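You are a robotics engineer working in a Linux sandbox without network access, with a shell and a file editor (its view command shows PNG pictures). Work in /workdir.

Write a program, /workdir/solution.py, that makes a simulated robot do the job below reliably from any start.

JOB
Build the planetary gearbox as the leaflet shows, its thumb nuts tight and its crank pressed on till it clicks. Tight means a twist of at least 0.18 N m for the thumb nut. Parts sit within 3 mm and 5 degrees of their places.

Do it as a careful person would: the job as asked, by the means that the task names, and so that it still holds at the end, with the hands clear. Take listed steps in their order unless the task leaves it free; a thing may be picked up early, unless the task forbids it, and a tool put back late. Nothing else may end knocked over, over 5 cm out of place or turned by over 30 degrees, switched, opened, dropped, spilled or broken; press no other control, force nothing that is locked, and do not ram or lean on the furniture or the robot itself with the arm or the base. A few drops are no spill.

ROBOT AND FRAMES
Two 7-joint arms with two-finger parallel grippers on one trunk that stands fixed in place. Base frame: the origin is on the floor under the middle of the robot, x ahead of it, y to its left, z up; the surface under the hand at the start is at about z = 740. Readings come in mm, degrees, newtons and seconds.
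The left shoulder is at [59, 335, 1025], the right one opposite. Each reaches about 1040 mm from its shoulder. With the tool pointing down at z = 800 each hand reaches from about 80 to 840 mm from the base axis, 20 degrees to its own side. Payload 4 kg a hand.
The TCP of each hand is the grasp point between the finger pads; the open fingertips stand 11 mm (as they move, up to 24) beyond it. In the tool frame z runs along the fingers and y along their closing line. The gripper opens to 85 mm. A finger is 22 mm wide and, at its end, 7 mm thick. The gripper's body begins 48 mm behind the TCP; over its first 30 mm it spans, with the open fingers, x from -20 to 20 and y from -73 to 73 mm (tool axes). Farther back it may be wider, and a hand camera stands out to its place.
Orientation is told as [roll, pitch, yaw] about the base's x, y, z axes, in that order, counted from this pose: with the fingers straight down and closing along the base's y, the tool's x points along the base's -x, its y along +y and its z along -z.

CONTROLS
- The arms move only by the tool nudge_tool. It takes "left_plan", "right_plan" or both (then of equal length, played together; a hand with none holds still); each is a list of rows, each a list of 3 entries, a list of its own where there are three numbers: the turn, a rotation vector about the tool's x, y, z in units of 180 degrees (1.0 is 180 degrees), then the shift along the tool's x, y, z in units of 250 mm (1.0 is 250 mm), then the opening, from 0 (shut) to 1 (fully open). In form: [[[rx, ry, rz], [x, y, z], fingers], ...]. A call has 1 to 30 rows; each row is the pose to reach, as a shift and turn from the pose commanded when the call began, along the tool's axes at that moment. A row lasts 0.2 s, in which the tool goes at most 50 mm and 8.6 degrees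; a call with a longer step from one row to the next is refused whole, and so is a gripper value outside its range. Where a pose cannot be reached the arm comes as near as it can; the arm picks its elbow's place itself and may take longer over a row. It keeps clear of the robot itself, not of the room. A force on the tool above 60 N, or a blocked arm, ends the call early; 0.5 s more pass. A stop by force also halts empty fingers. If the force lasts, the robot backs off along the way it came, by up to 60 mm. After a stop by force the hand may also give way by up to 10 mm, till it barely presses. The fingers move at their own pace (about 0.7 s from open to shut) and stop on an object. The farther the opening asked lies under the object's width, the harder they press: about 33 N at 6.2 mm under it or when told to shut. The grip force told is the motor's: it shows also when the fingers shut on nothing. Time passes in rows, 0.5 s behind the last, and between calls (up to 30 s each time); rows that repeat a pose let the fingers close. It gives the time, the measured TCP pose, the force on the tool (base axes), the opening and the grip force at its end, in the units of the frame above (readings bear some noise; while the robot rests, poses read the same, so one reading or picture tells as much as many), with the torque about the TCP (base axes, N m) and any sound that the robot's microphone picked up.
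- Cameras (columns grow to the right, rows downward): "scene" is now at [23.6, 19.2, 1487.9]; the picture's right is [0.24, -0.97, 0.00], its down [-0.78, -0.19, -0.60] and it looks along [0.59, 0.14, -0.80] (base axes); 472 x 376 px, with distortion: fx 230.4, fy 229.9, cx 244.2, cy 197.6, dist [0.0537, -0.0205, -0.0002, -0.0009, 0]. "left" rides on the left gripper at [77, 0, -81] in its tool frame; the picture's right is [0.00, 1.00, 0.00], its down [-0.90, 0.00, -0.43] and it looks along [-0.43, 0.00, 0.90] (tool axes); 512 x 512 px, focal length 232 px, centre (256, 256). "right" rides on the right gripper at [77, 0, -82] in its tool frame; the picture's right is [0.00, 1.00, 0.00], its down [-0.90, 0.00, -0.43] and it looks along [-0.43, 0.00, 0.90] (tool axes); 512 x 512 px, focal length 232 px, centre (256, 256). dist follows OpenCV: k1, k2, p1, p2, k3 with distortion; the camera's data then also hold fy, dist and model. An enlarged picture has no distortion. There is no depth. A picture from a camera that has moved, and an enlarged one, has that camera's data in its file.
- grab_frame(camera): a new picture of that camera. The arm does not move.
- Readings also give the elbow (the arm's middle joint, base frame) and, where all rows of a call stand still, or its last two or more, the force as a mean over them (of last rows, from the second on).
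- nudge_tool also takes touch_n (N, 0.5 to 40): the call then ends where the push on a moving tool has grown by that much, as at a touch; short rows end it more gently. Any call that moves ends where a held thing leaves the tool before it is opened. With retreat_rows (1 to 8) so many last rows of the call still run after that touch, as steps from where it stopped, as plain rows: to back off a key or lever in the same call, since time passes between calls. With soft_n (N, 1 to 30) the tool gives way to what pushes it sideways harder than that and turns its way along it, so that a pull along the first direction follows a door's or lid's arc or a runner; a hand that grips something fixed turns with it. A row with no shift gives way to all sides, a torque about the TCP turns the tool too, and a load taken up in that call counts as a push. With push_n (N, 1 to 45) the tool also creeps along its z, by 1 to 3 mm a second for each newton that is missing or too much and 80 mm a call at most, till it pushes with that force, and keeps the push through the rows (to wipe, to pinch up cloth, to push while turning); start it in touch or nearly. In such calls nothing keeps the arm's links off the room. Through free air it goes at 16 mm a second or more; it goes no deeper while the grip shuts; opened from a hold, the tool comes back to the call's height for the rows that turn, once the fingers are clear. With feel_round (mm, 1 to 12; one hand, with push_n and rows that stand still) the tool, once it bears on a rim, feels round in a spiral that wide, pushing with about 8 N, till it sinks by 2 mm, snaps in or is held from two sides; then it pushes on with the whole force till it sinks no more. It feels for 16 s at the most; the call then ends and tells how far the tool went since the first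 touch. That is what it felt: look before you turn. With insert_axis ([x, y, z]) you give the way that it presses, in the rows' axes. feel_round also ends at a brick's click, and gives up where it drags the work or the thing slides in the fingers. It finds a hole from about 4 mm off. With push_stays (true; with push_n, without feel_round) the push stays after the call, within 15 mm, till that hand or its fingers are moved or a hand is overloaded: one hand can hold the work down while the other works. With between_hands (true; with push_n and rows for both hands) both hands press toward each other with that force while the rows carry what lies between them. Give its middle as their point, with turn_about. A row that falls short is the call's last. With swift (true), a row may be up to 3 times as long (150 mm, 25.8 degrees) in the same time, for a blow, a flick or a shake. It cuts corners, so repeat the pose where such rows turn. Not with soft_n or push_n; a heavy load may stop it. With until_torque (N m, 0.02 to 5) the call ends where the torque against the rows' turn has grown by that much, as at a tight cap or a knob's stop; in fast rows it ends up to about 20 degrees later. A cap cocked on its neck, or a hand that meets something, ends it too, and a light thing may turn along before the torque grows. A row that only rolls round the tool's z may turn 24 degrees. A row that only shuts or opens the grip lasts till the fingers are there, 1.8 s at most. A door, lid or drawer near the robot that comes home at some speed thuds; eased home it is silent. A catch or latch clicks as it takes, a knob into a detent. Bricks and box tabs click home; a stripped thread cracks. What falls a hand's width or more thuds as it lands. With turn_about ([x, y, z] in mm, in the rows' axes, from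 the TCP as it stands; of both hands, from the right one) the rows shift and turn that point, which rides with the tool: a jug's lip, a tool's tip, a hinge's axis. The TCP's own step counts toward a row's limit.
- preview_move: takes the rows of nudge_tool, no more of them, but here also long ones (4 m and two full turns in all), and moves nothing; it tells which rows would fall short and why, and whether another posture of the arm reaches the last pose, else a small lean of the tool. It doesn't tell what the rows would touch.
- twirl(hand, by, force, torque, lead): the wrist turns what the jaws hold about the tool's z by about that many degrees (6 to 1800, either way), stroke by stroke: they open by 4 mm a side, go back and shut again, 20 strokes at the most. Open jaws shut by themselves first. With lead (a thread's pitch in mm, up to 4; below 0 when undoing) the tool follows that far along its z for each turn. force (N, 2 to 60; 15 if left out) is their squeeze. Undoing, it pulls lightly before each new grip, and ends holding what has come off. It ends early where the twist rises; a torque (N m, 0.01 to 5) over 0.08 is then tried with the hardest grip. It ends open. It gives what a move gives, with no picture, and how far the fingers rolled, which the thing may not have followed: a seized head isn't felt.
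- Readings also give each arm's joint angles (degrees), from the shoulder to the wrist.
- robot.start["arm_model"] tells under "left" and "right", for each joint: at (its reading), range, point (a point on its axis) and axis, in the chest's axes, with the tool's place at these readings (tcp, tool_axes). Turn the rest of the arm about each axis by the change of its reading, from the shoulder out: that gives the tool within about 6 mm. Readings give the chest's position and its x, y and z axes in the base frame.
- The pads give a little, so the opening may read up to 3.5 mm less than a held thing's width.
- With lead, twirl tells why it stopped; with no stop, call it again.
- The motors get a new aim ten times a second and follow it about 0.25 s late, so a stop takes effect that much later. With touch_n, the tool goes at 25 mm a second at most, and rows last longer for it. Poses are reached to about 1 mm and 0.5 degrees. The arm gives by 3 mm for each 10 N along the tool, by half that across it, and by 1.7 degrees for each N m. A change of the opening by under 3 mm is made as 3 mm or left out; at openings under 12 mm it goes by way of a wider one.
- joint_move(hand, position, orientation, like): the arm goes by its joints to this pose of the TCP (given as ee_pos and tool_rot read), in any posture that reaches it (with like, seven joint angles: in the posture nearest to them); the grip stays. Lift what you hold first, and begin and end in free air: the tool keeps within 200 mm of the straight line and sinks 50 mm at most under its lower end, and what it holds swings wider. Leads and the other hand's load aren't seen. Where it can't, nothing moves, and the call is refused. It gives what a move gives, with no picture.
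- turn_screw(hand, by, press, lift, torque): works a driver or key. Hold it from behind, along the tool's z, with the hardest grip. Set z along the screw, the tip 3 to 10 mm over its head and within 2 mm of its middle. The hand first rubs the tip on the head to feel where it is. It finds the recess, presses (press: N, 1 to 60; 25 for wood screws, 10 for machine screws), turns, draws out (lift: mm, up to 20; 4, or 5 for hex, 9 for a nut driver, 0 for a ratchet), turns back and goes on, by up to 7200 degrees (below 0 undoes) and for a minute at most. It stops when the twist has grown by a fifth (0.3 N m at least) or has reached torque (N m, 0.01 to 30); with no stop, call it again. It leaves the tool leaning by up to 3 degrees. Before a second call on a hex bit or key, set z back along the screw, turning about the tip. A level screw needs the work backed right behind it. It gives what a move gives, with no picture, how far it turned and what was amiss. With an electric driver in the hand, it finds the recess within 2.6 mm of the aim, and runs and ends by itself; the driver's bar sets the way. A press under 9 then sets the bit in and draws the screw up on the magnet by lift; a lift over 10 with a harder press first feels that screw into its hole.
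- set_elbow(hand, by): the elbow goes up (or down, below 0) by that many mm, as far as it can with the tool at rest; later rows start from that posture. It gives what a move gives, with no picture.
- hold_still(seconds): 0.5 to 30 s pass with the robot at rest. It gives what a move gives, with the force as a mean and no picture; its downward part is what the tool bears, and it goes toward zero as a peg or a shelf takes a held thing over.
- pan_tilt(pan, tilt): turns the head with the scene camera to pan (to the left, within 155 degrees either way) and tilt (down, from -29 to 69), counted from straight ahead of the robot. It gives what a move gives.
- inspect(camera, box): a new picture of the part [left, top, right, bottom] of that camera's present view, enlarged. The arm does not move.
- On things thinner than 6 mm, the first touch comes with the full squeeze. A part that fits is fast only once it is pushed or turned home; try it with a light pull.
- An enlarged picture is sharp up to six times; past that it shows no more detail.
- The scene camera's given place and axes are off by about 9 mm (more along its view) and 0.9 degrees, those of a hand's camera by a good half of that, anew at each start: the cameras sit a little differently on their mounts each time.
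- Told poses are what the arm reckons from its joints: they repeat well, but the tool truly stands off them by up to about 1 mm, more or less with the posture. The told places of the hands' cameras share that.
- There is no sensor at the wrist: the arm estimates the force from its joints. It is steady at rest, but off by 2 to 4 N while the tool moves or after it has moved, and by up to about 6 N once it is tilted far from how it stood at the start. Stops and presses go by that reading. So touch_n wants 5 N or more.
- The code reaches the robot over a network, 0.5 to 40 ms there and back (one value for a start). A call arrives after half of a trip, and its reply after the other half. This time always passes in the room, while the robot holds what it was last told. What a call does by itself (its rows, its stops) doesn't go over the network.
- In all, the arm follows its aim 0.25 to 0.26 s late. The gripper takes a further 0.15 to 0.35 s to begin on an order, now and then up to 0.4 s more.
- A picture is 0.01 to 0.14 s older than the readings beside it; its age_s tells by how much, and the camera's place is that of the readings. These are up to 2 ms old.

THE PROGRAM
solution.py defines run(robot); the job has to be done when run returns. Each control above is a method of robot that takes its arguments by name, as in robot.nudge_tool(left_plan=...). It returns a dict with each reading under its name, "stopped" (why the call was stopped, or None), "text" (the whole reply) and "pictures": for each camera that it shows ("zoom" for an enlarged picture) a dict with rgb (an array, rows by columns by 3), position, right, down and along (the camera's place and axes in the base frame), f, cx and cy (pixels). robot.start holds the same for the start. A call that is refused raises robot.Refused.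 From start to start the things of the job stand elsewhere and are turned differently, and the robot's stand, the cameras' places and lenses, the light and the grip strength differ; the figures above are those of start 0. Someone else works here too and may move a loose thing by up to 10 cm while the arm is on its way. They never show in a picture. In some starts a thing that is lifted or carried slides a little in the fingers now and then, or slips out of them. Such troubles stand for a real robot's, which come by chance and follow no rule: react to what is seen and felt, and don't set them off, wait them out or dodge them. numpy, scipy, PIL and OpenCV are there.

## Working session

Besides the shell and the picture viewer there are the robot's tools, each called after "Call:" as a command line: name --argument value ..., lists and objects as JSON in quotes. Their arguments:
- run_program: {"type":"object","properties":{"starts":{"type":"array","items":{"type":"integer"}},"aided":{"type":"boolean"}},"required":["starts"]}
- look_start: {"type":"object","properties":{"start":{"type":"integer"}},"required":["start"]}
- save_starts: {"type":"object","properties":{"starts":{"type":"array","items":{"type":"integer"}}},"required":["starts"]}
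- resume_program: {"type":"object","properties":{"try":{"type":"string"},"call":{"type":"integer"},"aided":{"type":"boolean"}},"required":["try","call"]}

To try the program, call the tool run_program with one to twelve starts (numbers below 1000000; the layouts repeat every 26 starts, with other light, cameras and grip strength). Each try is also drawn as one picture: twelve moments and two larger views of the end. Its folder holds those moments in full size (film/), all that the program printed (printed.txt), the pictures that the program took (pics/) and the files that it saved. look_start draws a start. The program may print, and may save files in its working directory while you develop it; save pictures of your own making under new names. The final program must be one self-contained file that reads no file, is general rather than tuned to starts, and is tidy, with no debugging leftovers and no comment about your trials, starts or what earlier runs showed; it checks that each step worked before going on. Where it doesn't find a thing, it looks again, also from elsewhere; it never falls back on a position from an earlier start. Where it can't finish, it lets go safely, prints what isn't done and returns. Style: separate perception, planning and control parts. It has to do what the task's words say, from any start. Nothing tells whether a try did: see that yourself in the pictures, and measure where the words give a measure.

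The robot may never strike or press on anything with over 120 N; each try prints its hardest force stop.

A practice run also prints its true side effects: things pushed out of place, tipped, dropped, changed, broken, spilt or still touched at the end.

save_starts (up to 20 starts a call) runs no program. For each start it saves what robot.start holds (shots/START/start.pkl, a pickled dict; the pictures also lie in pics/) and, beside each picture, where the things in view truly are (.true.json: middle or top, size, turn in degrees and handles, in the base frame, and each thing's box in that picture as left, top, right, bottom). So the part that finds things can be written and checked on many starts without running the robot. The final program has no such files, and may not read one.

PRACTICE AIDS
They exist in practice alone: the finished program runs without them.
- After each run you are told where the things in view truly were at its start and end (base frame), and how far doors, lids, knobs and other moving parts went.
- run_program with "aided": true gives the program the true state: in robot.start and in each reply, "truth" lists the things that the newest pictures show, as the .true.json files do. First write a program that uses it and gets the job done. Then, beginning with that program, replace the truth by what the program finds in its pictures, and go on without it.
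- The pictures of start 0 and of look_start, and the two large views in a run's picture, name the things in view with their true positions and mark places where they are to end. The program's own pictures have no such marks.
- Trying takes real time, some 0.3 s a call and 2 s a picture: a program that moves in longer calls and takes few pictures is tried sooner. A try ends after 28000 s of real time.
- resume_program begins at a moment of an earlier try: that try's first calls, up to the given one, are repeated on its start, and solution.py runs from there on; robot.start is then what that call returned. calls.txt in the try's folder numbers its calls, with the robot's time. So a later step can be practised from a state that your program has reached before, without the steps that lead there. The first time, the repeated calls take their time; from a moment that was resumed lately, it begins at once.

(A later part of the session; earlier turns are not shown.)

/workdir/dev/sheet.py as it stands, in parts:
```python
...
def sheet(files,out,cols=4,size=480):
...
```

```bash
cd /workdir; cat src/d_fit.py; cat dev/base1.py; cat dev/shapes_p.py; cat dev/g5.py; cat dev/sheet.py
```

```text
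# ======================================================================================
# Perception: pictures, and fitting a shape's edges to them
# ======================================================================================

class Picture:
    """A hand camera's picture, with the pose and the opening that the hand had."""

    def __init__(self, data, arm, tool, opening):
        self.rgb = np.ascontiguousarray(data["rgb"])
        self.f, self.centre = data["f"], np.array([data["cx"], data["cy"]]) - 0.5
        self.arm, self.tool, self.opening = arm, tool, opening
        self.size = np.array(self.rgb.shape[1::-1])
        self._smooth = {}

    @property
    def camera(self):
        return self.tool @ self.arm.mount

    def project(self, points):
        local = self.camera.local(points)
        return self.centre + self.f * local[..., :2] / np.maximum(local[..., 2:], 1e-3)

    def on_level(self, pixels, z):
        """Where the rays through these pixels meet the height z."""
        flat = (np.asarray(pixels, float) - self.centre) / self.f
        rays = np.concatenate([flat, np.ones_like(flat[..., :1])], axis=-1) @ self.camera.R.T
        return self.camera.p + rays * (z - self.camera.p[2]) / np.minimum(rays[..., 2:], -1e-3)

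    def shows(self, pixels, border=0):
        return ((pixels >= border) & (pixels <= self.size - 1 - border)).all(-1)

    def pixel_size(self, point):
        return float(self.camera.local(point)[2]) / self.f

    def colours(self, pixels, blur=1.0):
        """Colours at an array of pixels of two axes."""
        if blur not in self._smooth:
            self._smooth[blur] = cv2.GaussianBlur(self.rgb.astype(np.float32), (0, 0), blur)
        pixels = pixels.astype(np.float32)
        return cv2.remap(self._smooth[blur], pixels[..., 0], pixels[..., 1], cv2.INTER_LINEAR,
                         borderMode=cv2.BORDER_REPLICATE)

    def contrast(self, pixels, normals, blur):
        """How strongly the colour changes across the given lines, from 0 to 1."""
        ahead = self.colours(pixels + normals * blur, blur)
        behind = self.colours(pixels - normals * blur, blur)
        step = np.linalg.norm(ahead - behind, axis=-1) / np.sqrt((ahead + behind).mean(-1) + 40)
        return step ** 2 / (step ** 2 + 0.8 ** 2)


class Trace:
    """The edges of a shape that one picture should show, and the edges found near them."""

    def __init__(self, shape, pose, picture, others=()):
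        self.picture = picture
        eye = picture.camera.p
        points, directions = shape.edges_seen_from(pose.local(eye))
        keep = picture.shows(picture.project(pose.apply(points)), 3)
        rays = points - pose.local(eye)
        keep &= np.abs((rays * directions).sum(1)) < 0.97 * np.linalg.norm(rays, axis=1)
        for other, at in (*others, *finger_solids(picture.tool, picture.opening)):
            keep[keep] = ~other.hides(at.local(pose.apply(points[keep])), at.local(eye),
                                      0.6 if other is FINGER else -0.09)
        self.points, self.directions = points[keep], directions[keep]
        self.aim(pose)

    def aim(self, pose):
        world = pose.apply(self.points)
        self.pixels = self.picture.project(world)
        along = self.picture.project(world + 0.05 * self.directions @ pose.R.T) - self.pixels
        self.normals = along[:, ::-1] * [1, -1] / np.linalg.norm(along, axis=1, keepdims=True)

    def scan(self, pose, reach):
        """Finds the edges within reach (mm) across each sample."""
        self.aim(pose)
        self.pixel = self.picture.pixel_size(pose.apply(self.points.mean(0)))
        count = int(reach / self.pixel) + 3
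        offsets = np.arange(-count, count + 1.0)
        colours = self.picture.colours(self.pixels[:, None] + self.normals[:, None] * offsets[:, None])
        step = np.linalg.norm(colours[:, 2:] - colours[:, :-2], axis=2) / np.sqrt(2 * colours[:, 1:-1].mean(2) + 40)
        before, here, after = step[:, :-2], step[:, 1:-1], step[:, 2:]
        peak = (here > before) & (here >= after)
        self.offsets = offsets[2:-2] + np.where(peak, 0.5 * (before - after) / np.minimum(before - 2 * here + after, -1e-6), 0)
        self.strengths = peak * here ** 3 / (here ** 3 + 0.6 ** 3)

    def residuals(self, pose, width):
        """For each sample: the way (mm) to its edge, the edge's weight, and the direction that closes the way."""
        camera = self.picture.camera
        world = pose.apply(self.points)
        moved = ((self.picture.project(world) - self.pixels) * self.normals).sum(1)
        gaps = self.offsets - moved[:, None]
        weights = self.strengths * np.exp(-0.5 * (gaps / max(width / self.pixel, 0.7)) ** 2)
        total = weights.sum(1)
        local = camera.local(world)
        pull = np.c_[self.normals, -(self.normals * local[:, :2]).sum(1) / local[:, 2]] @ camera.R.T
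        gap = (weights * gaps).sum(1) / np.maximum(total, 1e-9) * local[:, 2] / self.picture.f
        return gap, total / (total + 0.2), pull

    def support(self, pose):
        """The share of the samples that lie on an edge."""
        return float(np.mean(self.residuals(pose, 0.1)[1])) / 0.83 if len(self.points) else 0.0


def narrowing(reach):
    """Matching widths (mm) from coarse to fine."""
    return np.geomspace(reach / 2, 0.08, 22)


def fit_pose(shape, pose, pictures, spread, reach=1.0, others=(), about=None):
    """Refines a pose from the edges in the pictures; returns it with the share of edges found.

    spread tells how far it may be off along x, y, z (mm) and about them (degrees); 0 holds it.
    """
    spread = np.r_[spread[:3], np.radians(spread[3:])]
    free = spread > 0
    pivot = shape.middle if about is None else about
    total = np.zeros(6)
    for search in (reach, min(reach, 0.4)):
        traces = [trace for trace in (Trace(shape, pose, p, others) for p in pictures) if len(trace.points) > 10]
        if not traces:
            return pose, 0.0
        for trace in traces:
            trace.scan(pose, search * 1.5)
        for width in narrowing(search):
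            centre = pose.apply(pivot)
            normal, right = np.diag(spread[free] ** -2), -total[free] / spread[free] ** 2
            for trace in traces:
                gap, weight, pull = trace.residuals(pose, width)
                rows = np.c_[pull, np.cross(pose.apply(trace.points) - centre, pull)][:, free]
                weight = weight / 0.4 ** 2
                normal += rows.T @ (rows * weight[:, None])
                right += rows.T @ (gap * weight)
            step = np.zeros(6)
            step[free] = np.linalg.solve(normal, right)
            total += step
            pose = pose.turned(Rotation.from_rotvec(step[3:]).as_matrix(), centre).shifted(step[:3])
    return pose, float(np.mean([trace.support(pose) for trace in traces]))


def search_pose(shape, pose, picture, shifts, turns=(0.0,), others=(), axis=UP, about=None):
    """The best of a grid of poses: each of the shifts with each of the turns about the axis."""
    shifts = np.asarray(shifts, float)
    pixel = picture.pixel_size(pose.apply(shape.middle))
    steps = np.linalg.norm(shifts[1:] - shifts[0], axis=1)
    blur = max(1.0, round(0.4 * steps.min() / pixel)) if len(steps) else 1.5
    best = (-1.0, pose)
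    for angle in turns:
        turned = pose.turned(turn(axis, angle), about)
        trace = Trace(shape, turned, picture, others)
        if len(trace.points) < 10:
            continue
        some = slice(None, None, max(1, len(trace.points) // 350))
        pixels = picture.project(turned.apply(trace.points[some])[None] + shifts[:, None])
        scores = picture.contrast(pixels, trace.normals[some], blur).mean(1)
        if scores.max() > best[0]:
            best = (float(scores.max()), turned.shifted(shifts[scores.argmax()]))
    return best[1], best[0]


def shift_grid(reach, step, first=(1, 0, 0), second=(0, 1, 0)):
    line = np.arange(-round(reach / step), round(reach / step) + 1) * step
    return np.array([a * np.asarray(first) + b * np.asarray(second) for a in line for b in line])

import numpy as np, cv2, math, pickle
from scipy.spatial.transform import Rotation as Rot
np.set_printoptions(precision=2,suppress=True)
R0 = np.diag([-1.0, 1.0, -1.0])
def rot_of(rpy):
    return Rot.from_euler('xyz', rpy, degrees=True).as_matrix() @ R0
def rpy_of(R):
    return Rot.from_matrix(R @ R0).as_euler('xyz', degrees=True)
def Rz(a): return Rot.from_euler('z',a,degrees=True).as_matrix()
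def tool(yaw,tilt=0,toward=0):
    t=np.radians(toward); ax=np.array([np.sin(t),-np.cos(t),0])
    return Rot.from_rotvec(ax*tilt,degrees=True).as_matrix()@rot_of([0,0,yaw])
class Arm:
    def __init__(s, robot, name, st):
        s.robot, s.name, s.st = robot, name, st
        s.grip = min(1.0,st[name+'_width']/85.0)
        s.cp,s.cR=s.p,s.R
        c=robot.start['pictures'][name]
        s.mR=s.R.T@np.array([c['right'],c['down'],c['along']]).T; s.mp=s.R.T@(c['position']-s.p)
    @property
    def p(s): return np.array(s.st[s.name+'_ee_pos'], float)
    @property
    def R(s): return rot_of(s.st[s.name+'_tool_rot'])
    def call(s, rows, **kw):
        r = s.robot.nudge_tool(**{s.name+'_plan': rows}, **kw)
        s.st.update({k:v for k,v in r.items()})
        return r
    def move(s, p=None, R=None, grip=None, step=45., astep=8., hold=0, **kw):
        if grip is not None: s.grip = grip/85
        p = s.cp if p is None else np.array(p, float)
        R = s.cR if R is None else R
        while True:
            d = s.cR.T @ (p - s.cp)
            w = Rot.from_matrix(s.cR.T @ R).as_rotvec(degrees=True)
            n = max(1, int(math.ceil(max(np.linalg.norm(d)/step, np.linalg.norm(w)/astep))))
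            m = min(n, 30-hold)
            rows = [[(w*(i+1)/n/180).tolist(), (d*(i+1)/n/250).tolist(), float(s.grip)] for i in range(m)]
            rows += [rows[-1]]*hold
            r = s.call(rows, **kw)
            s.cp=s.cp+s.cR@d*m/n; s.cR=s.cR@Rot.from_rotvec(w*m/n,degrees=True).as_matrix()
            if r['stopped'] or np.linalg.norm(s.cp-s.p)>3:
                print('  !',r['stopped'],s.cp,s.p)
                s.cp=s.p
                if Rot.from_matrix(s.cR.T@s.R).magnitude()>0.02: s.cR=s.R
            if m == n or r['stopped']: return r
    def cam(s):
        M=s.R@s.mR
        return dict(position=s.p+s.R@s.mp,right=M[:,0],down=M[:,1],along=M[:,2],f=232.1,cx=256,cy=256)
    def zoom(s,P,rad):
        c=s.cam(); u,v=proj(c,P); z=(np.array(P)-c['position'])@c['along']
        h=max(43,rad*c['f']/z); h=min(h,255)
        u=min(max(u,h),512-h); v=min(max(v,h),512-h)
        return s.robot.inspect(camera=s.name,box=[int(u-h),int(v-h),int(u-h)+int(2*h),int(v-h)+int(2*h)])['pictures']['zoom']
    def view(s,P,R,off):
        """camera at P+off"""
        return s.move(np.array(P,float)+off-R@s.mp,R)
def proj(c,P):
    d=np.array(P,float)-c['position']; z=d@c['along']
    return np.stack([c['cx']+c['f']*(d@c['right'])/z, c['cy']+c['f']*(d@c['down'])/z],-1)
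def back(c,u,v,z):
    d=np.array(c['along'])+np.array(c['right'])*(u-c['cx'])/c['f']+np.array(c['down'])*(v-c['cy'])/c['f']
    return np.array(c['position'])+d*(z-c['position'][2])/d[2]
# parametric shapes for geometry fitting
P=dict(
 bearing=dict(R=14,r=6.1,h=8,c=.5,so=12.2,si=8.0),
 spacer=dict(R=7.5,r=3.25,h=12,c=.5,ci=1.0),
 bush=dict(R=6,r=4.2,h=22,c=.5,F=9,fh=1.5,ci=.5),
 planet=dict(R=11,r=6.2,h=21,c=.5,th=12,tc=1.2,w0=1.9,w1=2.05,w2=1.55,w3=.55,rt=17.2,rr=11.9),
 sun=dict(th=12,tc=1.2,r1=11.8,z1=17,r2=9,z2=23,r3=6,z3=39,hx=5.77,h=49,hc=1.2,c=.6,ht=4.6),
 carrier=dict(R=19,r=6.5,h=10,w=9,pr=4,pt=35,pc=1.5,ptop=2.8,pp=30),
 ring=dict(R=55,h=27,b=15,lr=9,hole=3.3,lp=62,rr=48,rt=41.5,w0=1.1,w1=3.2,c=1.2),
 bridge=dict(R=19,pk=14.3,pz=3,r=6.7,h=8,w=7,lr=9.5,hole=3.3,lp=62),
 base=dict(h=8,a=76,b=72,off=8,cr=12,lp=62,pr=3,pt=64,pc=1.2,ptop=2,sr=6,sz=16,sc=1,ar=4,at=40,ac=1.5,atop=2.8),
)
def tube(R,r,h,c,ci): return [(r+ci,0),(R-c,0),(R,c),(R,h-c),(R-c,h),(r+ci,h),(r,h-ci),(r,ci)]
def pin(r,z0,z1,c,top): return [(0,z0),(r,z0),(r,z1-c),(top,z1),(0,z1)]
def teeth(p,q): 
    o=toothed_outline([(q['rr'],q['w0']),(13.4,q['w1']),(15,q['w2']),(q['rt'],q['w3'])],12)
    return Prism(o,p['tc'],p['th']-p['tc'])
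def make(n,p):
    g=type('G',(),p)
    if n=='bearing': return Shape([Lathe(tube(g.R,g.r,g.h,g.c,g.c))],.6,[(circle(r),z) for r in (g.so,g.si) for z in (0,g.h)])
    if n=='spacer': return Shape([Lathe(tube(g.R,g.r,g.h,g.c,g.ci))],.5)
    if n=='bush': return Shape([Lathe([(g.r,0),(g.F,0),(g.F,g.fh-.4),(g.F-.4,g.fh),(g.R,g.fh),(g.R,g.h-g.c),(g.R-g.c,g.h),(g.r+g.ci,g.h),(g.r,g.h-g.ci)])],.5)
    if n=='planet': return Shape([Lathe([(g.r,0),(g.R,0),(g.R,g.h-g.c),(g.R-g.c,g.h),(g.r+g.c,g.h),(g.r,g.h-g.c)]),teeth(p,p)],.6)
    if n=='sun': return Shape([Lathe([(0,0),(g.r1,0),(g.r1,g.z1-g.c),(g.r1-g.c,g.z1),(g.r2,g.z1),(g.r2,g.z2-g.c),(g.r2-g.c,g.z2),(g.r3,g.z2),(g.r3,g.z3-g.c),(g.r3-g.c,g.z3),(0,g.z3)]),teeth(p,P['planet']),Prism(circle(g.hx,count=6),g.z3,g.h-g.hc),Prism(circle(g.ht,count=6),g.h-g.hc,g.h)],.6)
    if n=='carrier':
        arm=np.vstack([[[10,-g.w]],circle(g.w,g.pp,0,-90,90,9),[[10,g.w]]])
        return Shape([Lathe([(g.r,0),(g.R,0),(g.R,g.h),(g.r,g.h)])]+[Prism(turned_outline(arm,a),0,g.h) for a in (30,150,270)]+[Lathe(pin(g.pr,g.h,g.pt,g.pc,g.ptop),g.pp*heading(a)[:2]) for a in (30,150,270)],.8)
    if n=='ring':
        gap=turned_outline(toothed_outline([(g.rt,g.w1),(g.rr,g.w0)],36),5)
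        return Shape([Prism(circle(g.R,count=180),g.b,g.h,[gap])]+[Lathe([(g.hole,0),(g.lr,0),(g.lr,g.h),(g.hole,g.h)],g.lp*heading(a)[:2]) for a in (90,210,330)],1.2)
    if n=='bridge':
        arm=[(16,-g.w),(56,-g.w),(56,g.w),(16,g.w)]
        return Shape([Lathe([(g.r,0),(g.R,0),(g.R,g.h),(g.pk,g.h),(g.pk,g.pz),(g.r,g.pz)])]+[Prism(turned_outline(arm,a),0,g.h) for a in (90,210,330)]+[Lathe([(g.hole,0),(g.lr,0),(g.lr,g.h),(g.hole,g.h)],g.lp*heading(a)[:2]) for a in (90,210,330)],1.0)
    if n=='base':
        o=np.vstack([circle(g.cr,sx*(g.a-g.cr),g.off+sy*(g.b-g.cr),a,a+90,7) for sx,sy,a in ((1,1,0),(-1,1,90),(-1,-1,180),(1,-1,270))])
        return Shape([Prism(o,0,g.h),Lathe([(0,g.h),(g.sr,g.h),(g.sr,g.sz-g.sc),(g.sr-g.sc,g.sz),(g.ar,g.sz),(g.ar,g.at-g.ac),(g.atop,g.at),(0,g.at)])]+[Lathe(pin(g.pr,g.h,g.pt,g.pc,g.ptop),g.lp*heading(a)[:2]) for a in (90,210,330)],.8)
import sys; sys.path.insert(0,'dev')
for f in ('src/a_head.py','src/b_solids.py','src/d_fit.py','dev/shapes_p.py'): exec(open(f).read())
import pickle
np.set_printoptions(precision=2,suppress=True,linewidth=170)
FINGER=None
def finger_solids(*a): return []
out=pickle.load(open('runs/008_start11/geo.pkl','rb'))['out']
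x=np.load('dev/cal11read.npy'); M=Rotation.from_euler('xyz',[-25.48,0,90],degrees=True).as_matrix()
class A: mount=Pose(np.array([76.8,0,-81.8])+M@x[:3],M@Rotation.from_rotvec(x[3:6],degrees=True).as_matrix())
PICS={}
for t,c,p,R,j in out: PICS.setdefault(t if t!='cal' else 'bearing',[]).append(Picture(c,A,Pose(p,R),85))
PICS['bearing']=[PICS['bearing'][i] for i in (0,3,8)]
INIT=dict(bearing=(510.2,172.3,0),sun=(485.4,98.3,178),spacer=(459.3,186.5,0),bush=(466.8,-142,0),planet=(526.9,-141.1,-132),carrier=(594.6,519.3,92),ring=(593.5,350.3,-98),base=(637.3,131.2,-80),bridge=(770.7,324.5,-70))
def overlay(sh,pose,pic,others=(),scale=1.3,crop=True):
    tr=Trace(sh,pose,pic,others); im=pic.rgb[:,:,::-1].copy()
    lo,hi=np.zeros(2),pic.size.astype(float)
    if crop and len(tr.pixels):
        c=(tr.pixels.min(0)+tr.pixels.max(0))/2; h=(tr.pixels.max(0)-tr.pixels.min(0)).max()/2+15; lo,hi=c-h,c+h
    s=640/(hi-lo).max(); im=cv2.warpAffine(im,np.array([[s,0,-lo[0]*s],[0,s,-lo[1]*s]]),(640,640),flags=cv2.INTER_CUBIC)
    for u,v in (tr.pixels-lo)*s: cv2.circle(im,(int(u*16),int(v*16)),14,(0,255,0),-1,cv2.LINE_AA,4)
    return im
def fit_geometry(n,pics,poses,names,reach=1.0):
    p=P[n]
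    for rnd,rc in enumerate((reach,reach/2,.3)):
        sh=make(n,p)
        tr=[Trace(sh,po,pi) for po,pi in zip(poses,pics)]
        for t,po in zip(tr,poses): t.scan(po,rc*1.5)
        # derivative of samples wrt params via nearest samples of perturbed shape
        from scipy.spatial import cKDTree
        D=[]
        for k in names:
            q=dict(p); q[k]+=.04; s2=make(n,q); d=[]
            for t,po in zip(tr,poses):
                con=[l for so in s2.solids for l in so.contours(po.local(t.picture.camera.p),s2.spacing)]
                pts=np.vstack([s2.points]+[a for a,_ in con]); dirs=np.vstack([s2.directions]+[a for _,a in con])
                dd,ii=cKDTree(np.c_[pts,np.abs(dirs)]).query(np.c_[t.points,np.abs(t.directions)])
                v=pts[ii]-t.points; v-=t.directions*(v*t.directions).sum(1,keepdims=True); v[np.linalg.norm(v,axis=1)>.09]=0
                d.append(v/.04)
            D.append(d)
        K=len(names); tot=np.zeros(K); dev=np.zeros((len(pics),3))
        for w in narrowing(rc):
            m=K+3+3*len(pics); H=np.zeros((m,m)); b=np.zeros(m)
            H[range(K),range(K)]=1; H[K+2,K+2]=1
            for i,(t,po) in enumerate(zip(tr,poses)):
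                gap,wt,pull=t.residuals(po,w); J=np.zeros((len(gap),m))
                for k in range(K): J[:,k]=(pull*(D[k][i]@po.R.T)).sum(1)
                J[:,K:K+2]=pull[:,:2]; J[:,K+2]=np.cross(po.apply(t.points)-po.p,pull)[:,2]/30; J[:,K+3+3*i:K+6+3*i]=pull
                H+=J.T@(J*wt[:,None])/.16; b+=J.T@(gap*wt)/.16
                sl=slice(K+3+3*i,K+6+3*i); H[sl,sl]+=np.eye(3)/.1**2; b[sl]-=dev[i]/.1**2
            st=np.linalg.solve(H,b); tot+=st[:K]; dev+=st[K+3:].reshape(-1,3)
            for i,t in enumerate(tr):
                for k in range(K): t.points=t.points+D[k][i]*st[k]
                poses[i]=poses[i].turned(turn(UP,np.degrees(st[K+2]/30))).shifted(np.r_[st[K:K+2],0]+st[K+3+3*i:K+6+3*i])
        for k,v in zip(names,tot): p[k]+=v
        if rnd<2: poses=[po.shifted(-d) for po,d in zip(poses,dev)]
    print(n,{k:round(float(p[k]),2) for k in names},poses[0].p,round(poses[0].yaw,2),'dev',dev.ravel(),[round(t.support(po),2) for t,po in zip(tr,poses)])
    return poses
if __name__=='__main__':
    ims=[]
    for n in sys.argv[1:]:
        sh=make(n,P[n]); x,y,a=INIT[n]; pose=Pose.upright([x,y,740],a)
        pose,_=search_pose(sh,pose,PICS[n][0],shift_grid(14,.7))
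        pose,q=fit_pose(sh,pose,PICS[n][:1],[3,3,0,0,0,3],1.5)
        poses=fit_geometry(n,PICS[n],[pose]*3,list(P[n]),1.2)
        sh=make(n,P[n]); ims.append(np.hstack([overlay(sh,po,pi) for po,pi in zip(poses,PICS[n])]))
    cv2.imwrite('pics/sheet.png',np.vstack(ims))
import sys,glob,cv2,numpy as np
def sheet(files,out,cols=4,size=480):
    ims=[]
    for f in files:
        im=cv2.imread(f) if isinstance(f,str) else f
        im=cv2.resize(im,(size,size),interpolation=cv2.INTER_AREA)
        if isinstance(f,str): cv2.putText(im,f.split('/')[-1][:-4],(4,16),0,0.55,(0,255,255),1)
        ims.append(im)
    while len(ims)%cols: ims.append(np.zeros_like(ims[0]))
    cv2.imwrite(out,np.vstack([np.hstack(ims[i:i+cols]) for i in range(0,len(ims),cols)]))
if __name__=='__main__':
    d=sorted(glob.glob('runs/'+sys.argv[1]+'*'))[0]
    fs=sorted(glob.glob(d+'/pics/*.png'),key=lambda f:int(f.split('/')[-1].split('_')[0]))
    fs=[f for f in fs if int(sys.argv[2])<=int(f.split('/')[-1].split('_')[0])<=int(sys.argv[3])]
    sheet(fs,'pics/sheet.png',int(sys.argv[4]) if len(sys.argv)>4 else 4,int(sys.argv[5]) if len(sys.argv)>5 else 400)
```

```bash
cd /workdir; time python3 dev/g5.py ring bridge base; cat solution.py; ls runs/009_start2 runs/009_start2/pics runs/005_start0/pics
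```

```text
ring {'R': 55.17, 'h': 26.7, 'b': 16.08, 'lr': 8.93, 'hole': 3.19, 'lp': 62.05, 'rr': 47.75, 'rt': 42.96, 'w0': 0.77, 'w1': 2.73, 'c': 1.2} [593.13 350.65 740.06] -98.21 dev [ 0.03 -0.17  0.06  0.18  0.11  0.18 -0.21  0.07  0.07] [0.78, 0.7, 0.7]
bridge {'R': 18.95, 'pk': 15.03, 'pz': 2.77, 'r': 7.11, 'h': 7.02, 'w': 6.89, 'lr': 9.44, 'hole': 3.34, 'lp': 62.26} [770.82 324.63 740.16] -70.22 dev [-0.07 -0.08  0.16 -0.06  0.31  0.03  0.13 -0.23  0.04] [0.94, 0.86, 0.9]
base {'h': 9.77, 'a': 75.85, 'b': 71.91, 'off': 8.08, 'cr': 12.48, 'lp': 62.08, 'pr': 2.75, 'pt': 64.11, 'pc': 1.78, 'ptop': 1.93, 'sr': 5.61, 'sz': 16.33, 'sc': 0.77, 'ar': 3.71, 'at': 40.16, 'ac': 1.85, 'atop': 2.71} [637.45 131.14 740.34] -79.99 dev [-0.06 -0.35  0.34 -0.09  0.23 -0.33  0.15  0.12 -0.19] [0.91, 0.83, 0.87]
import numpy as np, cv2, math, pickle
from scipy.spatial.transform import Rotation as Rot
np.set_printoptions(precision=2,suppress=True)
R0 = np.diag([-1.0, 1.0, -1.0])
def rot_of(rpy):
    return Rot.from_euler('xyz', rpy, degrees=True).as_matrix() @ R0
def rpy_of(R):
    return Rot.from_matrix(R @ R0).as_euler('xyz', degrees=True)
def Rz(a): return Rot.from_euler('z',a,degrees=True).as_matrix()
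def tool(yaw,tilt=0,toward=0):
    t=np.radians(toward); ax=np.array([np.sin(t),-np.cos(t),0])
    return Rot.from_rotvec(ax*tilt,degrees=True).as_matrix()@rot_of([0,0,yaw])
class Arm:
    def __init__(s, robot, name, st):
        s.robot, s.name, s.st = robot, name, st
        s.grip = min(1.0,st[name+'_width']/85.0)
        s.cp,s.cR=s.p,s.R
        c=robot.start['pictures'][name]
        s.mR=s.R.T@np.array([c['right'],c['down'],c['along']]).T; s.mp=s.R.T@(c['position']-s.p)
    @property
    def p(s): return np.array(s.st[s.name+'_ee_pos'], float)
    @property
    def R(s): return rot_of(s.st[s.name+'_tool_rot'])
    def call(s, rows, **kw):
        r = s.robot.nudge_tool(**{s.name+'_plan': rows}, **kw)
        s.st.update({k:v for k,v in r.items()})
        return r
    def move(s, p=None, R=None, grip=None, step=45., astep=8., hold=0, **kw):
        if grip is not None: s.grip = grip/85
        p = s.cp if p is None else np.array(p, float)
        R = s.cR if R is None else R
        while True:
            d = s.cR.T @ (p - s.cp)
            w = Rot.from_matrix(s.cR.T @ R).as_rotvec(degrees=True)
            n = max(1, int(math.ceil(max(np.linalg.norm(d)/step, np.linalg.norm(w)/astep))))
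            m = min(n, 30-hold)
            rows = [[(w*(i+1)/n/180).tolist(), (d*(i+1)/n/250).tolist(), float(s.grip)] for i in range(m)]
            rows += [rows[-1]]*hold
            r = s.call(rows, **kw)
            s.cp=s.cp+s.cR@d*m/n; s.cR=s.cR@Rot.from_rotvec(w*m/n,degrees=True).as_matrix()
            if r['stopped'] or np.linalg.norm(s.cp-s.p)>3:
                print('  !',r['stopped'],s.cp,s.p)
                s.cp=s.p
                if Rot.from_matrix(s.cR.T@s.R).magnitude()>0.02: s.cR=s.R
            if m == n or r['stopped']: return r
    def cam(s):
        M=s.R@s.mR
        return dict(position=s.p+s.R@s.mp,right=M[:,0],down=M[:,1],along=M[:,2],f=232.1,cx=256,cy=256)
    def zoom(s,P,rad):
        c=s.cam(); u,v=proj(c,P); z=(np.array(P)-c['position'])@c['along']
        h=max(43,rad*c['f']/z); h=min(h,255)
        u=min(max(u,h),512-h); v=min(max(v,h),512-h)
        return s.robot.inspect(camera=s.name,box=[int(u-h),int(v-h),int(u-h)+int(2*h),int(v-h)+int(2*h)])['pictures']['zoom']
    def view(s,P,R,off):
        """camera at P+off"""
        return s.move(np.array(P,float)+off-R@s.mp,R)
def proj(c,P):
    d=np.array(P,float)-c['position']; z=d@c['along']
    return np.stack([c['cx']+c['f']*(d@c['right'])/z, c['cy']+c['f']*(d@c['down'])/z],-1)
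def back(c,u,v,z):
    d=np.array(c['along'])+np.array(c['right'])*(u-c['cx'])/c['f']+np.array(c['down'])*(v-c['cy'])/c['f']
    return np.array(c['position'])+d*(z-c['position'][2])/d[2]
def run(robot):
    st = dict(robot.start)
    L = Arm(robot,'left',st); R = Arm(robot,'right',st)
    out=[]
    R.move([350,-500,1060],tool(-90) if 0 else None)
    def station(a,x,y):
        Rt=tool(180,15,0)
        a.view([x,y,740],Rt,[0,0,370])
        c=robot.inspect(camera=a.name,box=[106,0,406,300])['pictures']['zoom']
        out.append((a.name,c,a.p,a.R)); print(a.name,a.p,st[a.name+'_joint angles'],st[a.name+'_elbow'])
    L.move([450,300,1060],tool(90)); L.move([450,400,1060],tool(180))
    for x,y in ((420,450),(720,450),(720,130),(420,130)): station(L,x,y)
    L.move([330,560,1060],tool(220))
    R.move([400,-400,1060],tool(90)); R.move([400,-300,1060],tool(180))
    for x,y in ((420,-210),(720,-210)): station(R,x,y)
    pickle.dump(dict(out=out,mount={a.name:(a.mp,a.mR) for a in (L,R)}),open('survey.pkl','wb'))
runs/005_start0/pics:
000_left.json
000_left.png
000_right.json
000_right.png
000_scene.json
000_scene.png
003_zoom.json
003_zoom.png
006_zoom.json
006_zoom.png
008_zoom.json
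008_zoom.png
011_zoom.json
011_zoom.png
013_zoom.json
013_zoom.png
015_zoom.json
015_zoom.png
018_zoom.json
018_zoom.png
020_zoom.json
020_zoom.png
022_zoom.json
022_zoom.png
025_zoom.json
025_zoom.png
027_zoom.json
027_zoom.png
029_zoom.json
029_zoom.png
032_zoom.json
032_zoom.png
034_zoom.json
034_zoom.png
038_zoom.json
038_zoom.png
040_zoom.json
040_zoom.png
042_zoom.json
042_zoom.png
045_zoom.json
045_zoom.png
047_zoom.json
047_zoom.png
050_zoom.json
050_zoom.png
052_zoom.json
052_zoom.png
054_zoom.json
054_zoom.png
056_zoom.json
056_zoom.png
059_zoom.json
059_zoom.png
061_zoom.json
061_zoom.png

runs/009_start2:
calls.txt
film
film.png
pics
printed.txt
solution.py
survey.pkl

runs/009_start2/pics:
000_left.json
000_left.png
000_right.json
000_right.png
000_scene.json
000_scene.png
006_zoom.json
006_zoom.png
009_zoom.json
009_zoom.png
011_zoom.json
011_zoom.png
014_zoom.json
014_zoom.png
020_zoom.json
020_zoom.png
022_zoom.json
022_zoom.png
real	0m12.701s
user	0m14.325s
sys	0m0.595s
```

View /workdir/pics/leaflet.png

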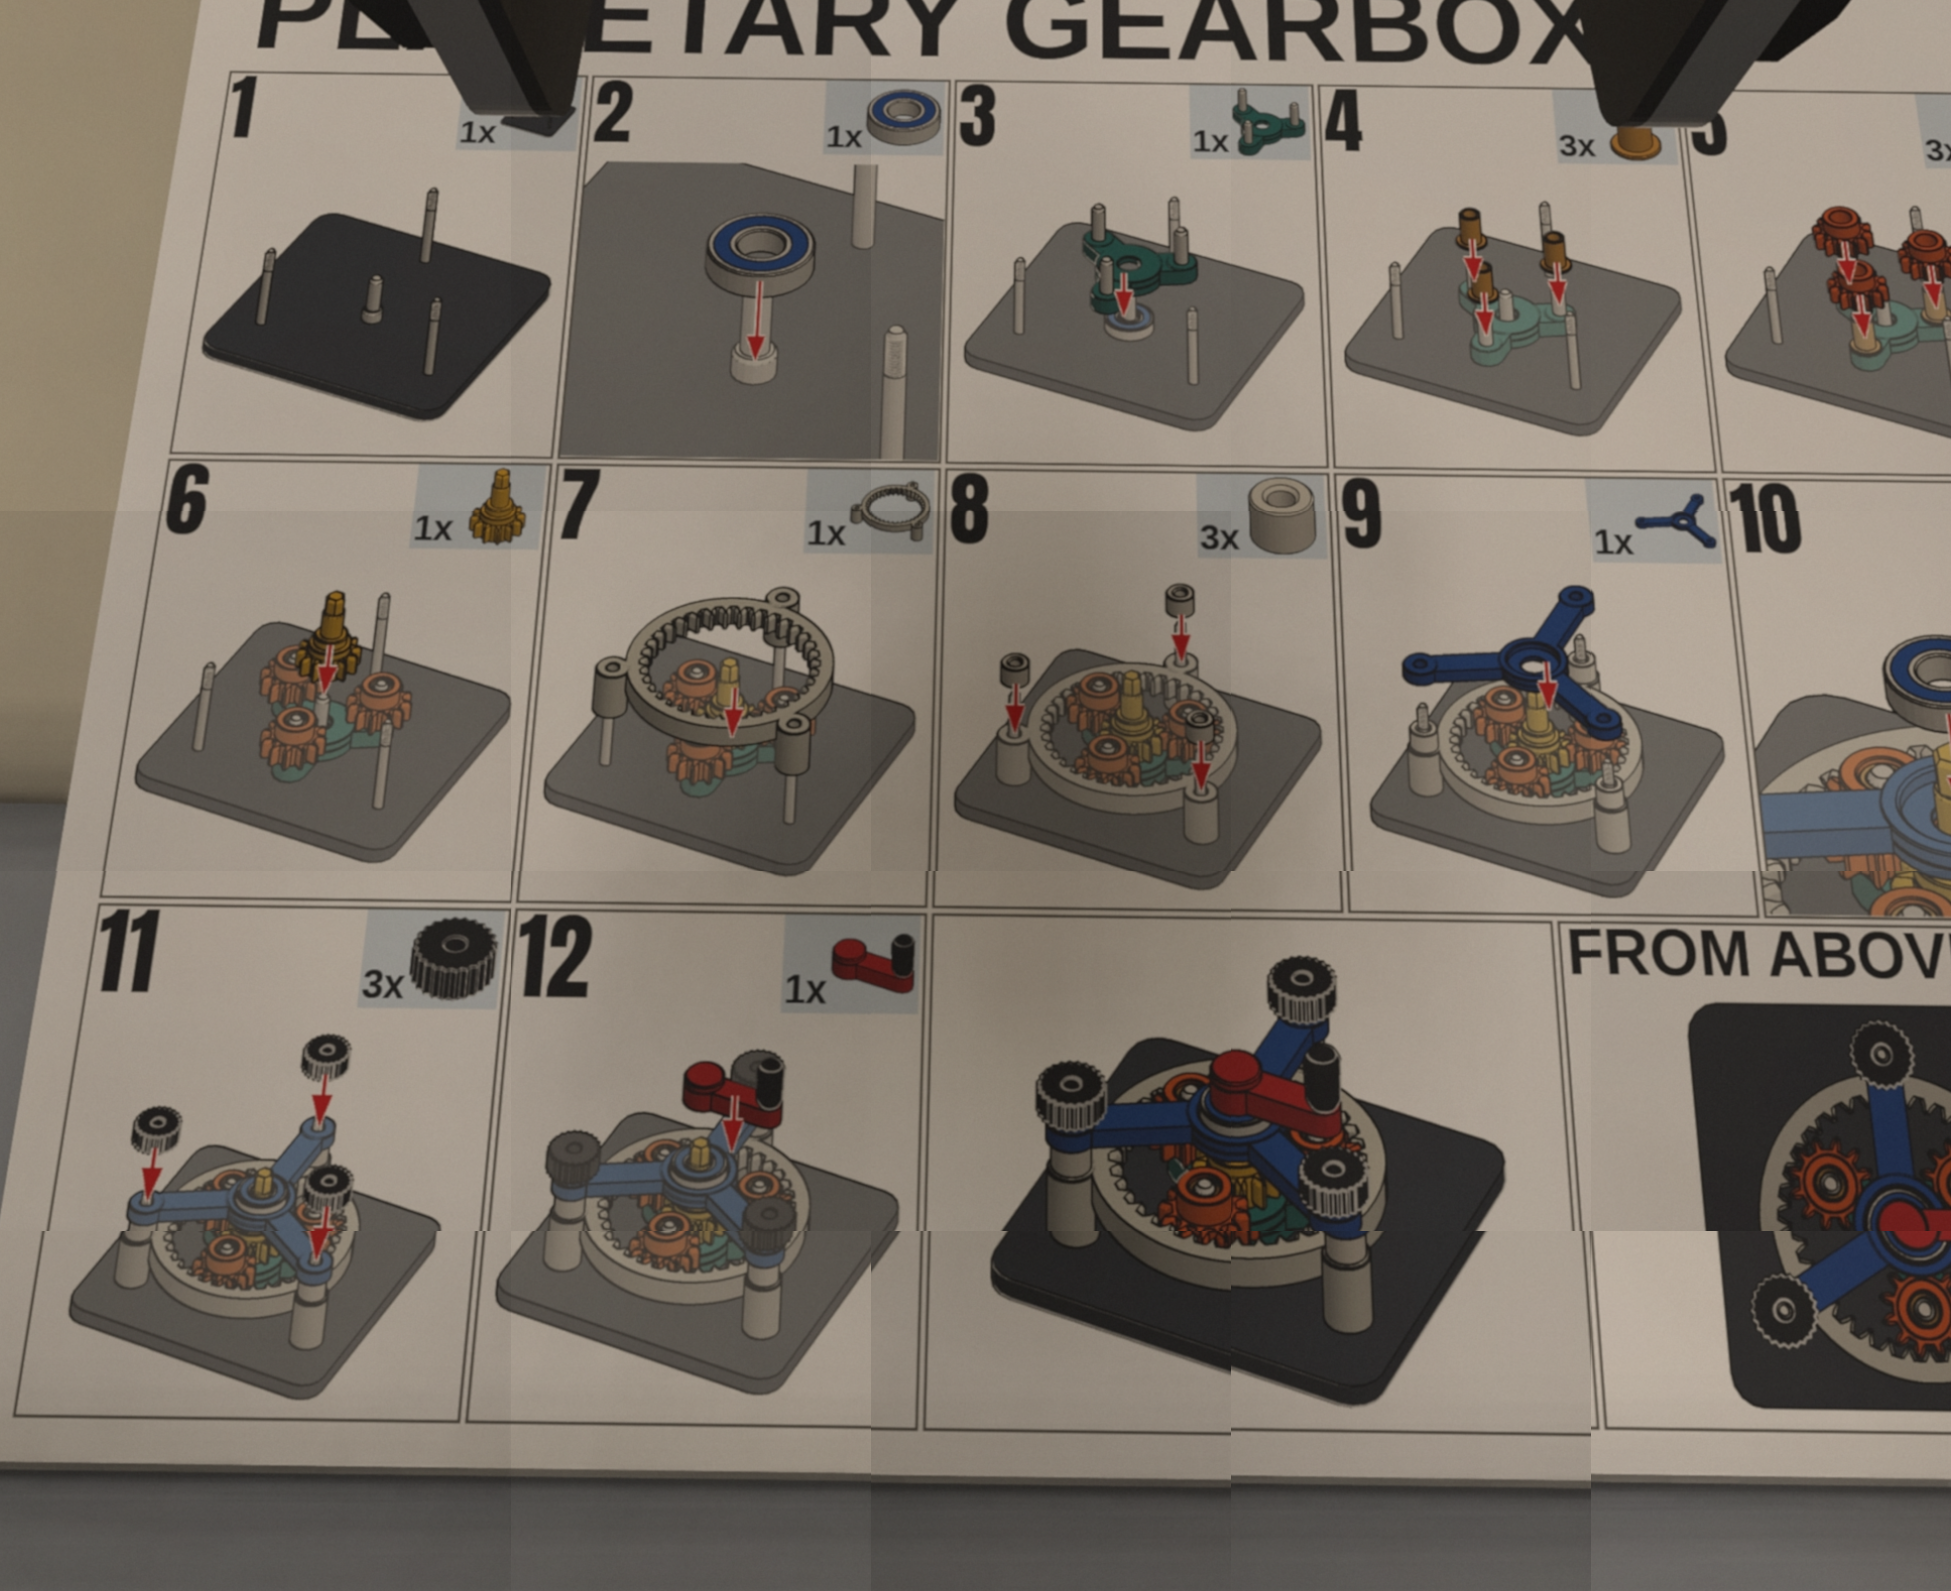

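View /workdir/pics/sheet.png

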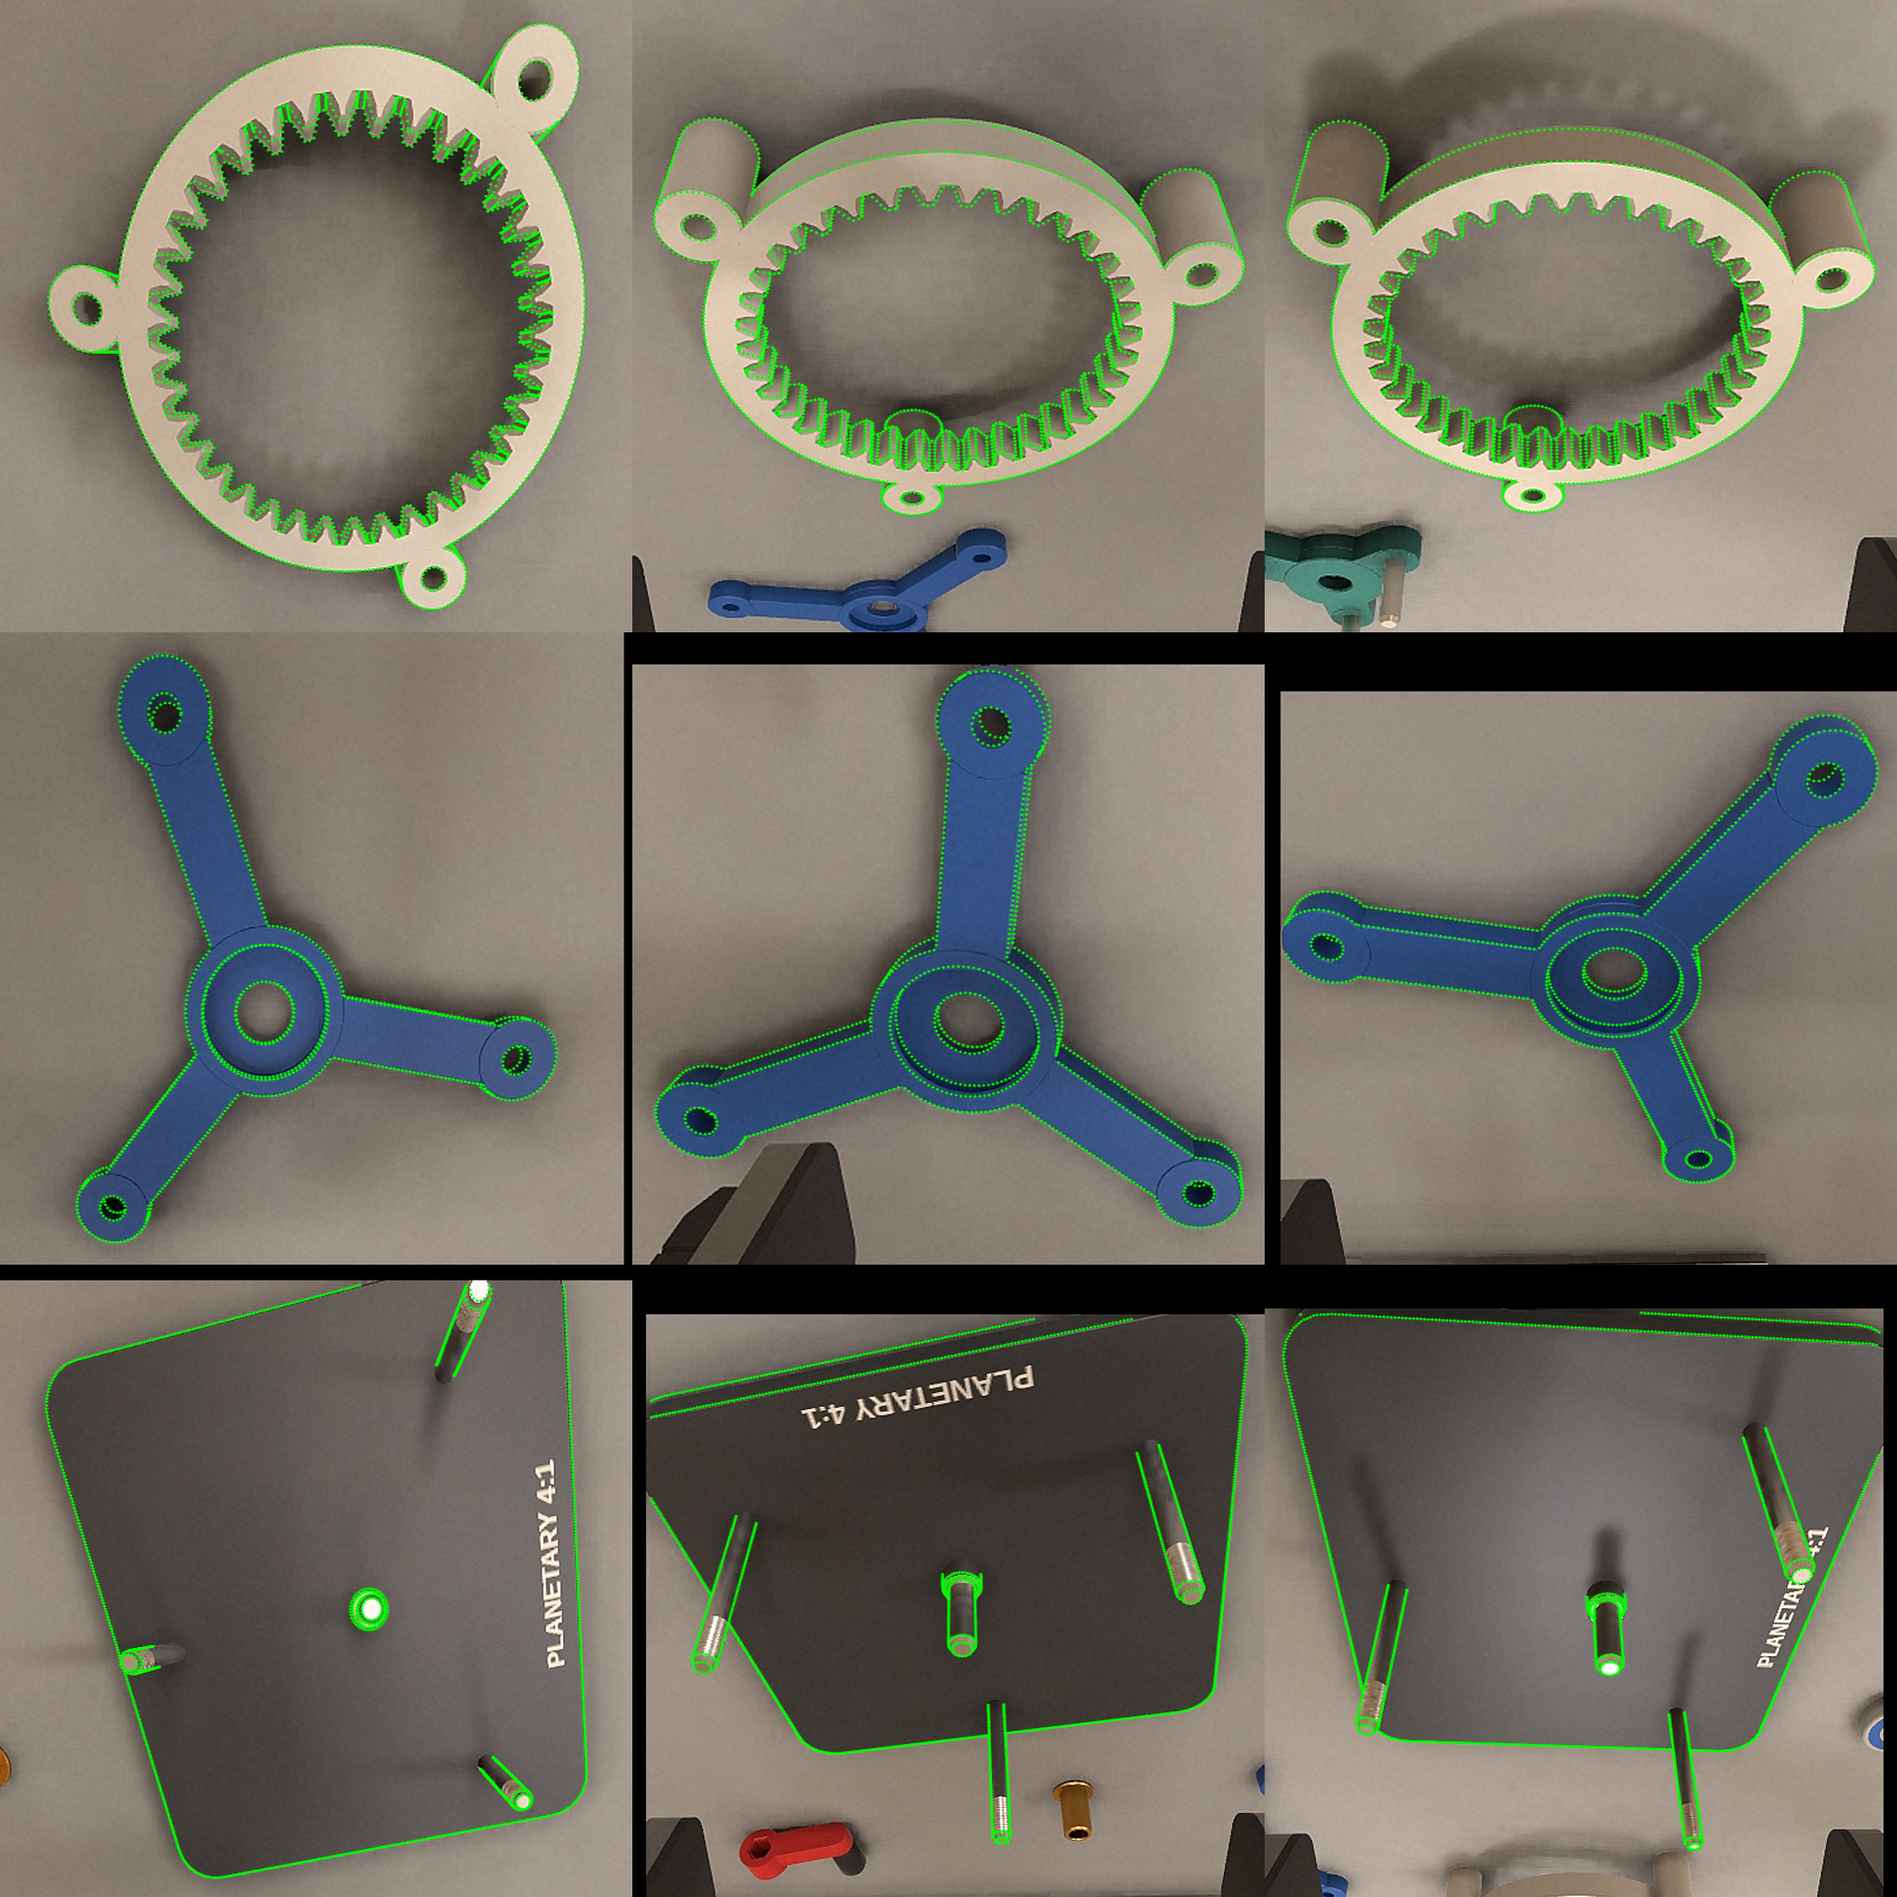

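```bash
cd /workdir; python3 - <<'E'
import json,glob
f=sorted(glob.glob('shots/11/pics/*.true.json'))
print(f)
d=json.load(open(f[-1]))
print(json.dumps(d)[:3000])
E
```

```text
['shots/11/pics/000_left.true.json', 'shots/11/pics/000_right.true.json', 'shots/11/pics/000_scene.true.json']
{"time_s": 0.0, "things": [{"name": "gearbox base", "centre": [646.0, 133.0, 772.0], "size": [152.0, 144.0, 64.0], "yaw": -80.0, "tilt": 0, "foot_top_z": [740.0, 804.0], "box": [209, 132, 249, 169]}, {"name": "large bearing", "centre": [511.0, 173.0, 744.0], "size": [28.0, 28.0, 8.0], "yaw": 68.0, "tilt": 0, "foot_top_z": [740.0, 748.0], "box": [210, 177, 217, 184]}, {"name": "large bearing", "centre": [655.0, 10.0, 744.0], "size": [28.0, 28.0, 8.0], "yaw": -173.0, "tilt": 0, "foot_top_z": [740.0, 748.0], "box": [257, 150, 264, 156]}, {"name": "planet carrier", "centre": [602.0, 520.0, 758.0], "size": [70.0, 63.0, 35.0], "yaw": 92.0, "tilt": 0, "foot_top_z": [740.0, 775.0], "box": [115, 143, 136, 162]}, {"name": "brass bush", "centre": [711.0, -29.0, 751.0], "size": [18.0, 18.0, 22.0], "yaw": 179.0, "tilt": 0, "foot_top_z": [740.0, 762.0], "box": [268, 139, 273, 146]}, {"name": "planet gear", "centre": [527.0, -141.0, 750.0], "size": [34.0, 34.0, 21.0], "yaw": -132.0, "tilt": 0, "foot_top_z": [740.0, 761.0], "box": [295, 179, 304, 188]}, {"name": "brass bush", "centre": [467.0, -142.0, 751.0], "size": [18.0, 18.0, 22.0], "yaw": -145.0, "tilt": 0, "foot_top_z": [740.0, 762.0], "box": [298, 193, 303, 200]}, {"name": "planet gear", "centre": [752.0, -173.0, 750.0], "size": [34.0, 34.0, 21.0], "yaw": 126.0, "tilt": 0, "foot_top_z": [740.0, 761.0], "box": [302, 133, 311, 141]}, {"name": "brass bush", "centre": [773.0, 178.0, 751.0], "size": [18.0, 18.0, 22.0], "yaw": -148.0, "tilt": 0, "foot_top_z":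 [740.0, 762.0]}, {"name": "planet gear", "centre": [694.0, -275.0, 750.0], "size": [34.0, 34.0, 21.0], "yaw": -44.0, "tilt": 0, "foot_top_z": [740.0, 761.0], "box": [329, 145, 339, 155]}, {"name": "sun gear", "centre": [486.0, 99.0, 764.0], "size": [34.0, 34.0, 49.0], "yaw": 178.0, "tilt": 0, "foot_top_z": [740.0, 789.0], "box": [228, 180, 238, 192]}, {"name": "ring gear", "centre": [601.0, 350.0, 754.0], "size": [125.0, 126.0, 27.0], "yaw": -98.0, "tilt": 0, "foot_top_z": [740.0, 767.0], "box": [149, 142, 185, 171]}, {"name": "spacer", "centre": [669.0, -52.0, 746.0], "size": [15.0, 15.0, 12.0], "yaw": -21.0, "tilt": 0, "foot_top_z": [740.0, 752.0]}, {"name": "spacer", "centre": [460.0, 187.0, 746.0], "size": [15.0, 15.0, 12.0], "yaw": 52.0, "tilt": 0, "foot_top_z": [740.0, 752.0]}, {"name": "spacer", "centre": [689.0, -213.0, 746.0], "size": [15.0, 15.0, 12.0], "yaw": 63.0, "tilt": 0, "foot_top_z": [740.0, 752.0]}, {"name": "top bridge", "centre": [786.0, 330.0, 744.0], "size": [126.0, 112.0, 8.0], "yaw": -70.0, "tilt": 0, "foot_top_z": [740.0, 748.0], "box": [172, 119, 204, 137]}]}
```

```bash
cd /workdir; python3 dev/sheet.py 005 3 11 4 440; python3 - <<'E'
import pickle,cv2,numpy as np
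ims=[]
for s in (2,4,10):
    d=pickle.load(open(f'runs/009_start{s}/survey.pkl','rb'))['out']
    ims.append(np.hstack([cv2.resize(o[1]['rgb'][:,:,::-1],(440,440)) for o in d[:4]]))
a=cv2.imread('pics/sheet.png')
cv2.imwrite('pics/sheet.png',np.vstack([a]+ims))
E
```

```text
(no output)
```

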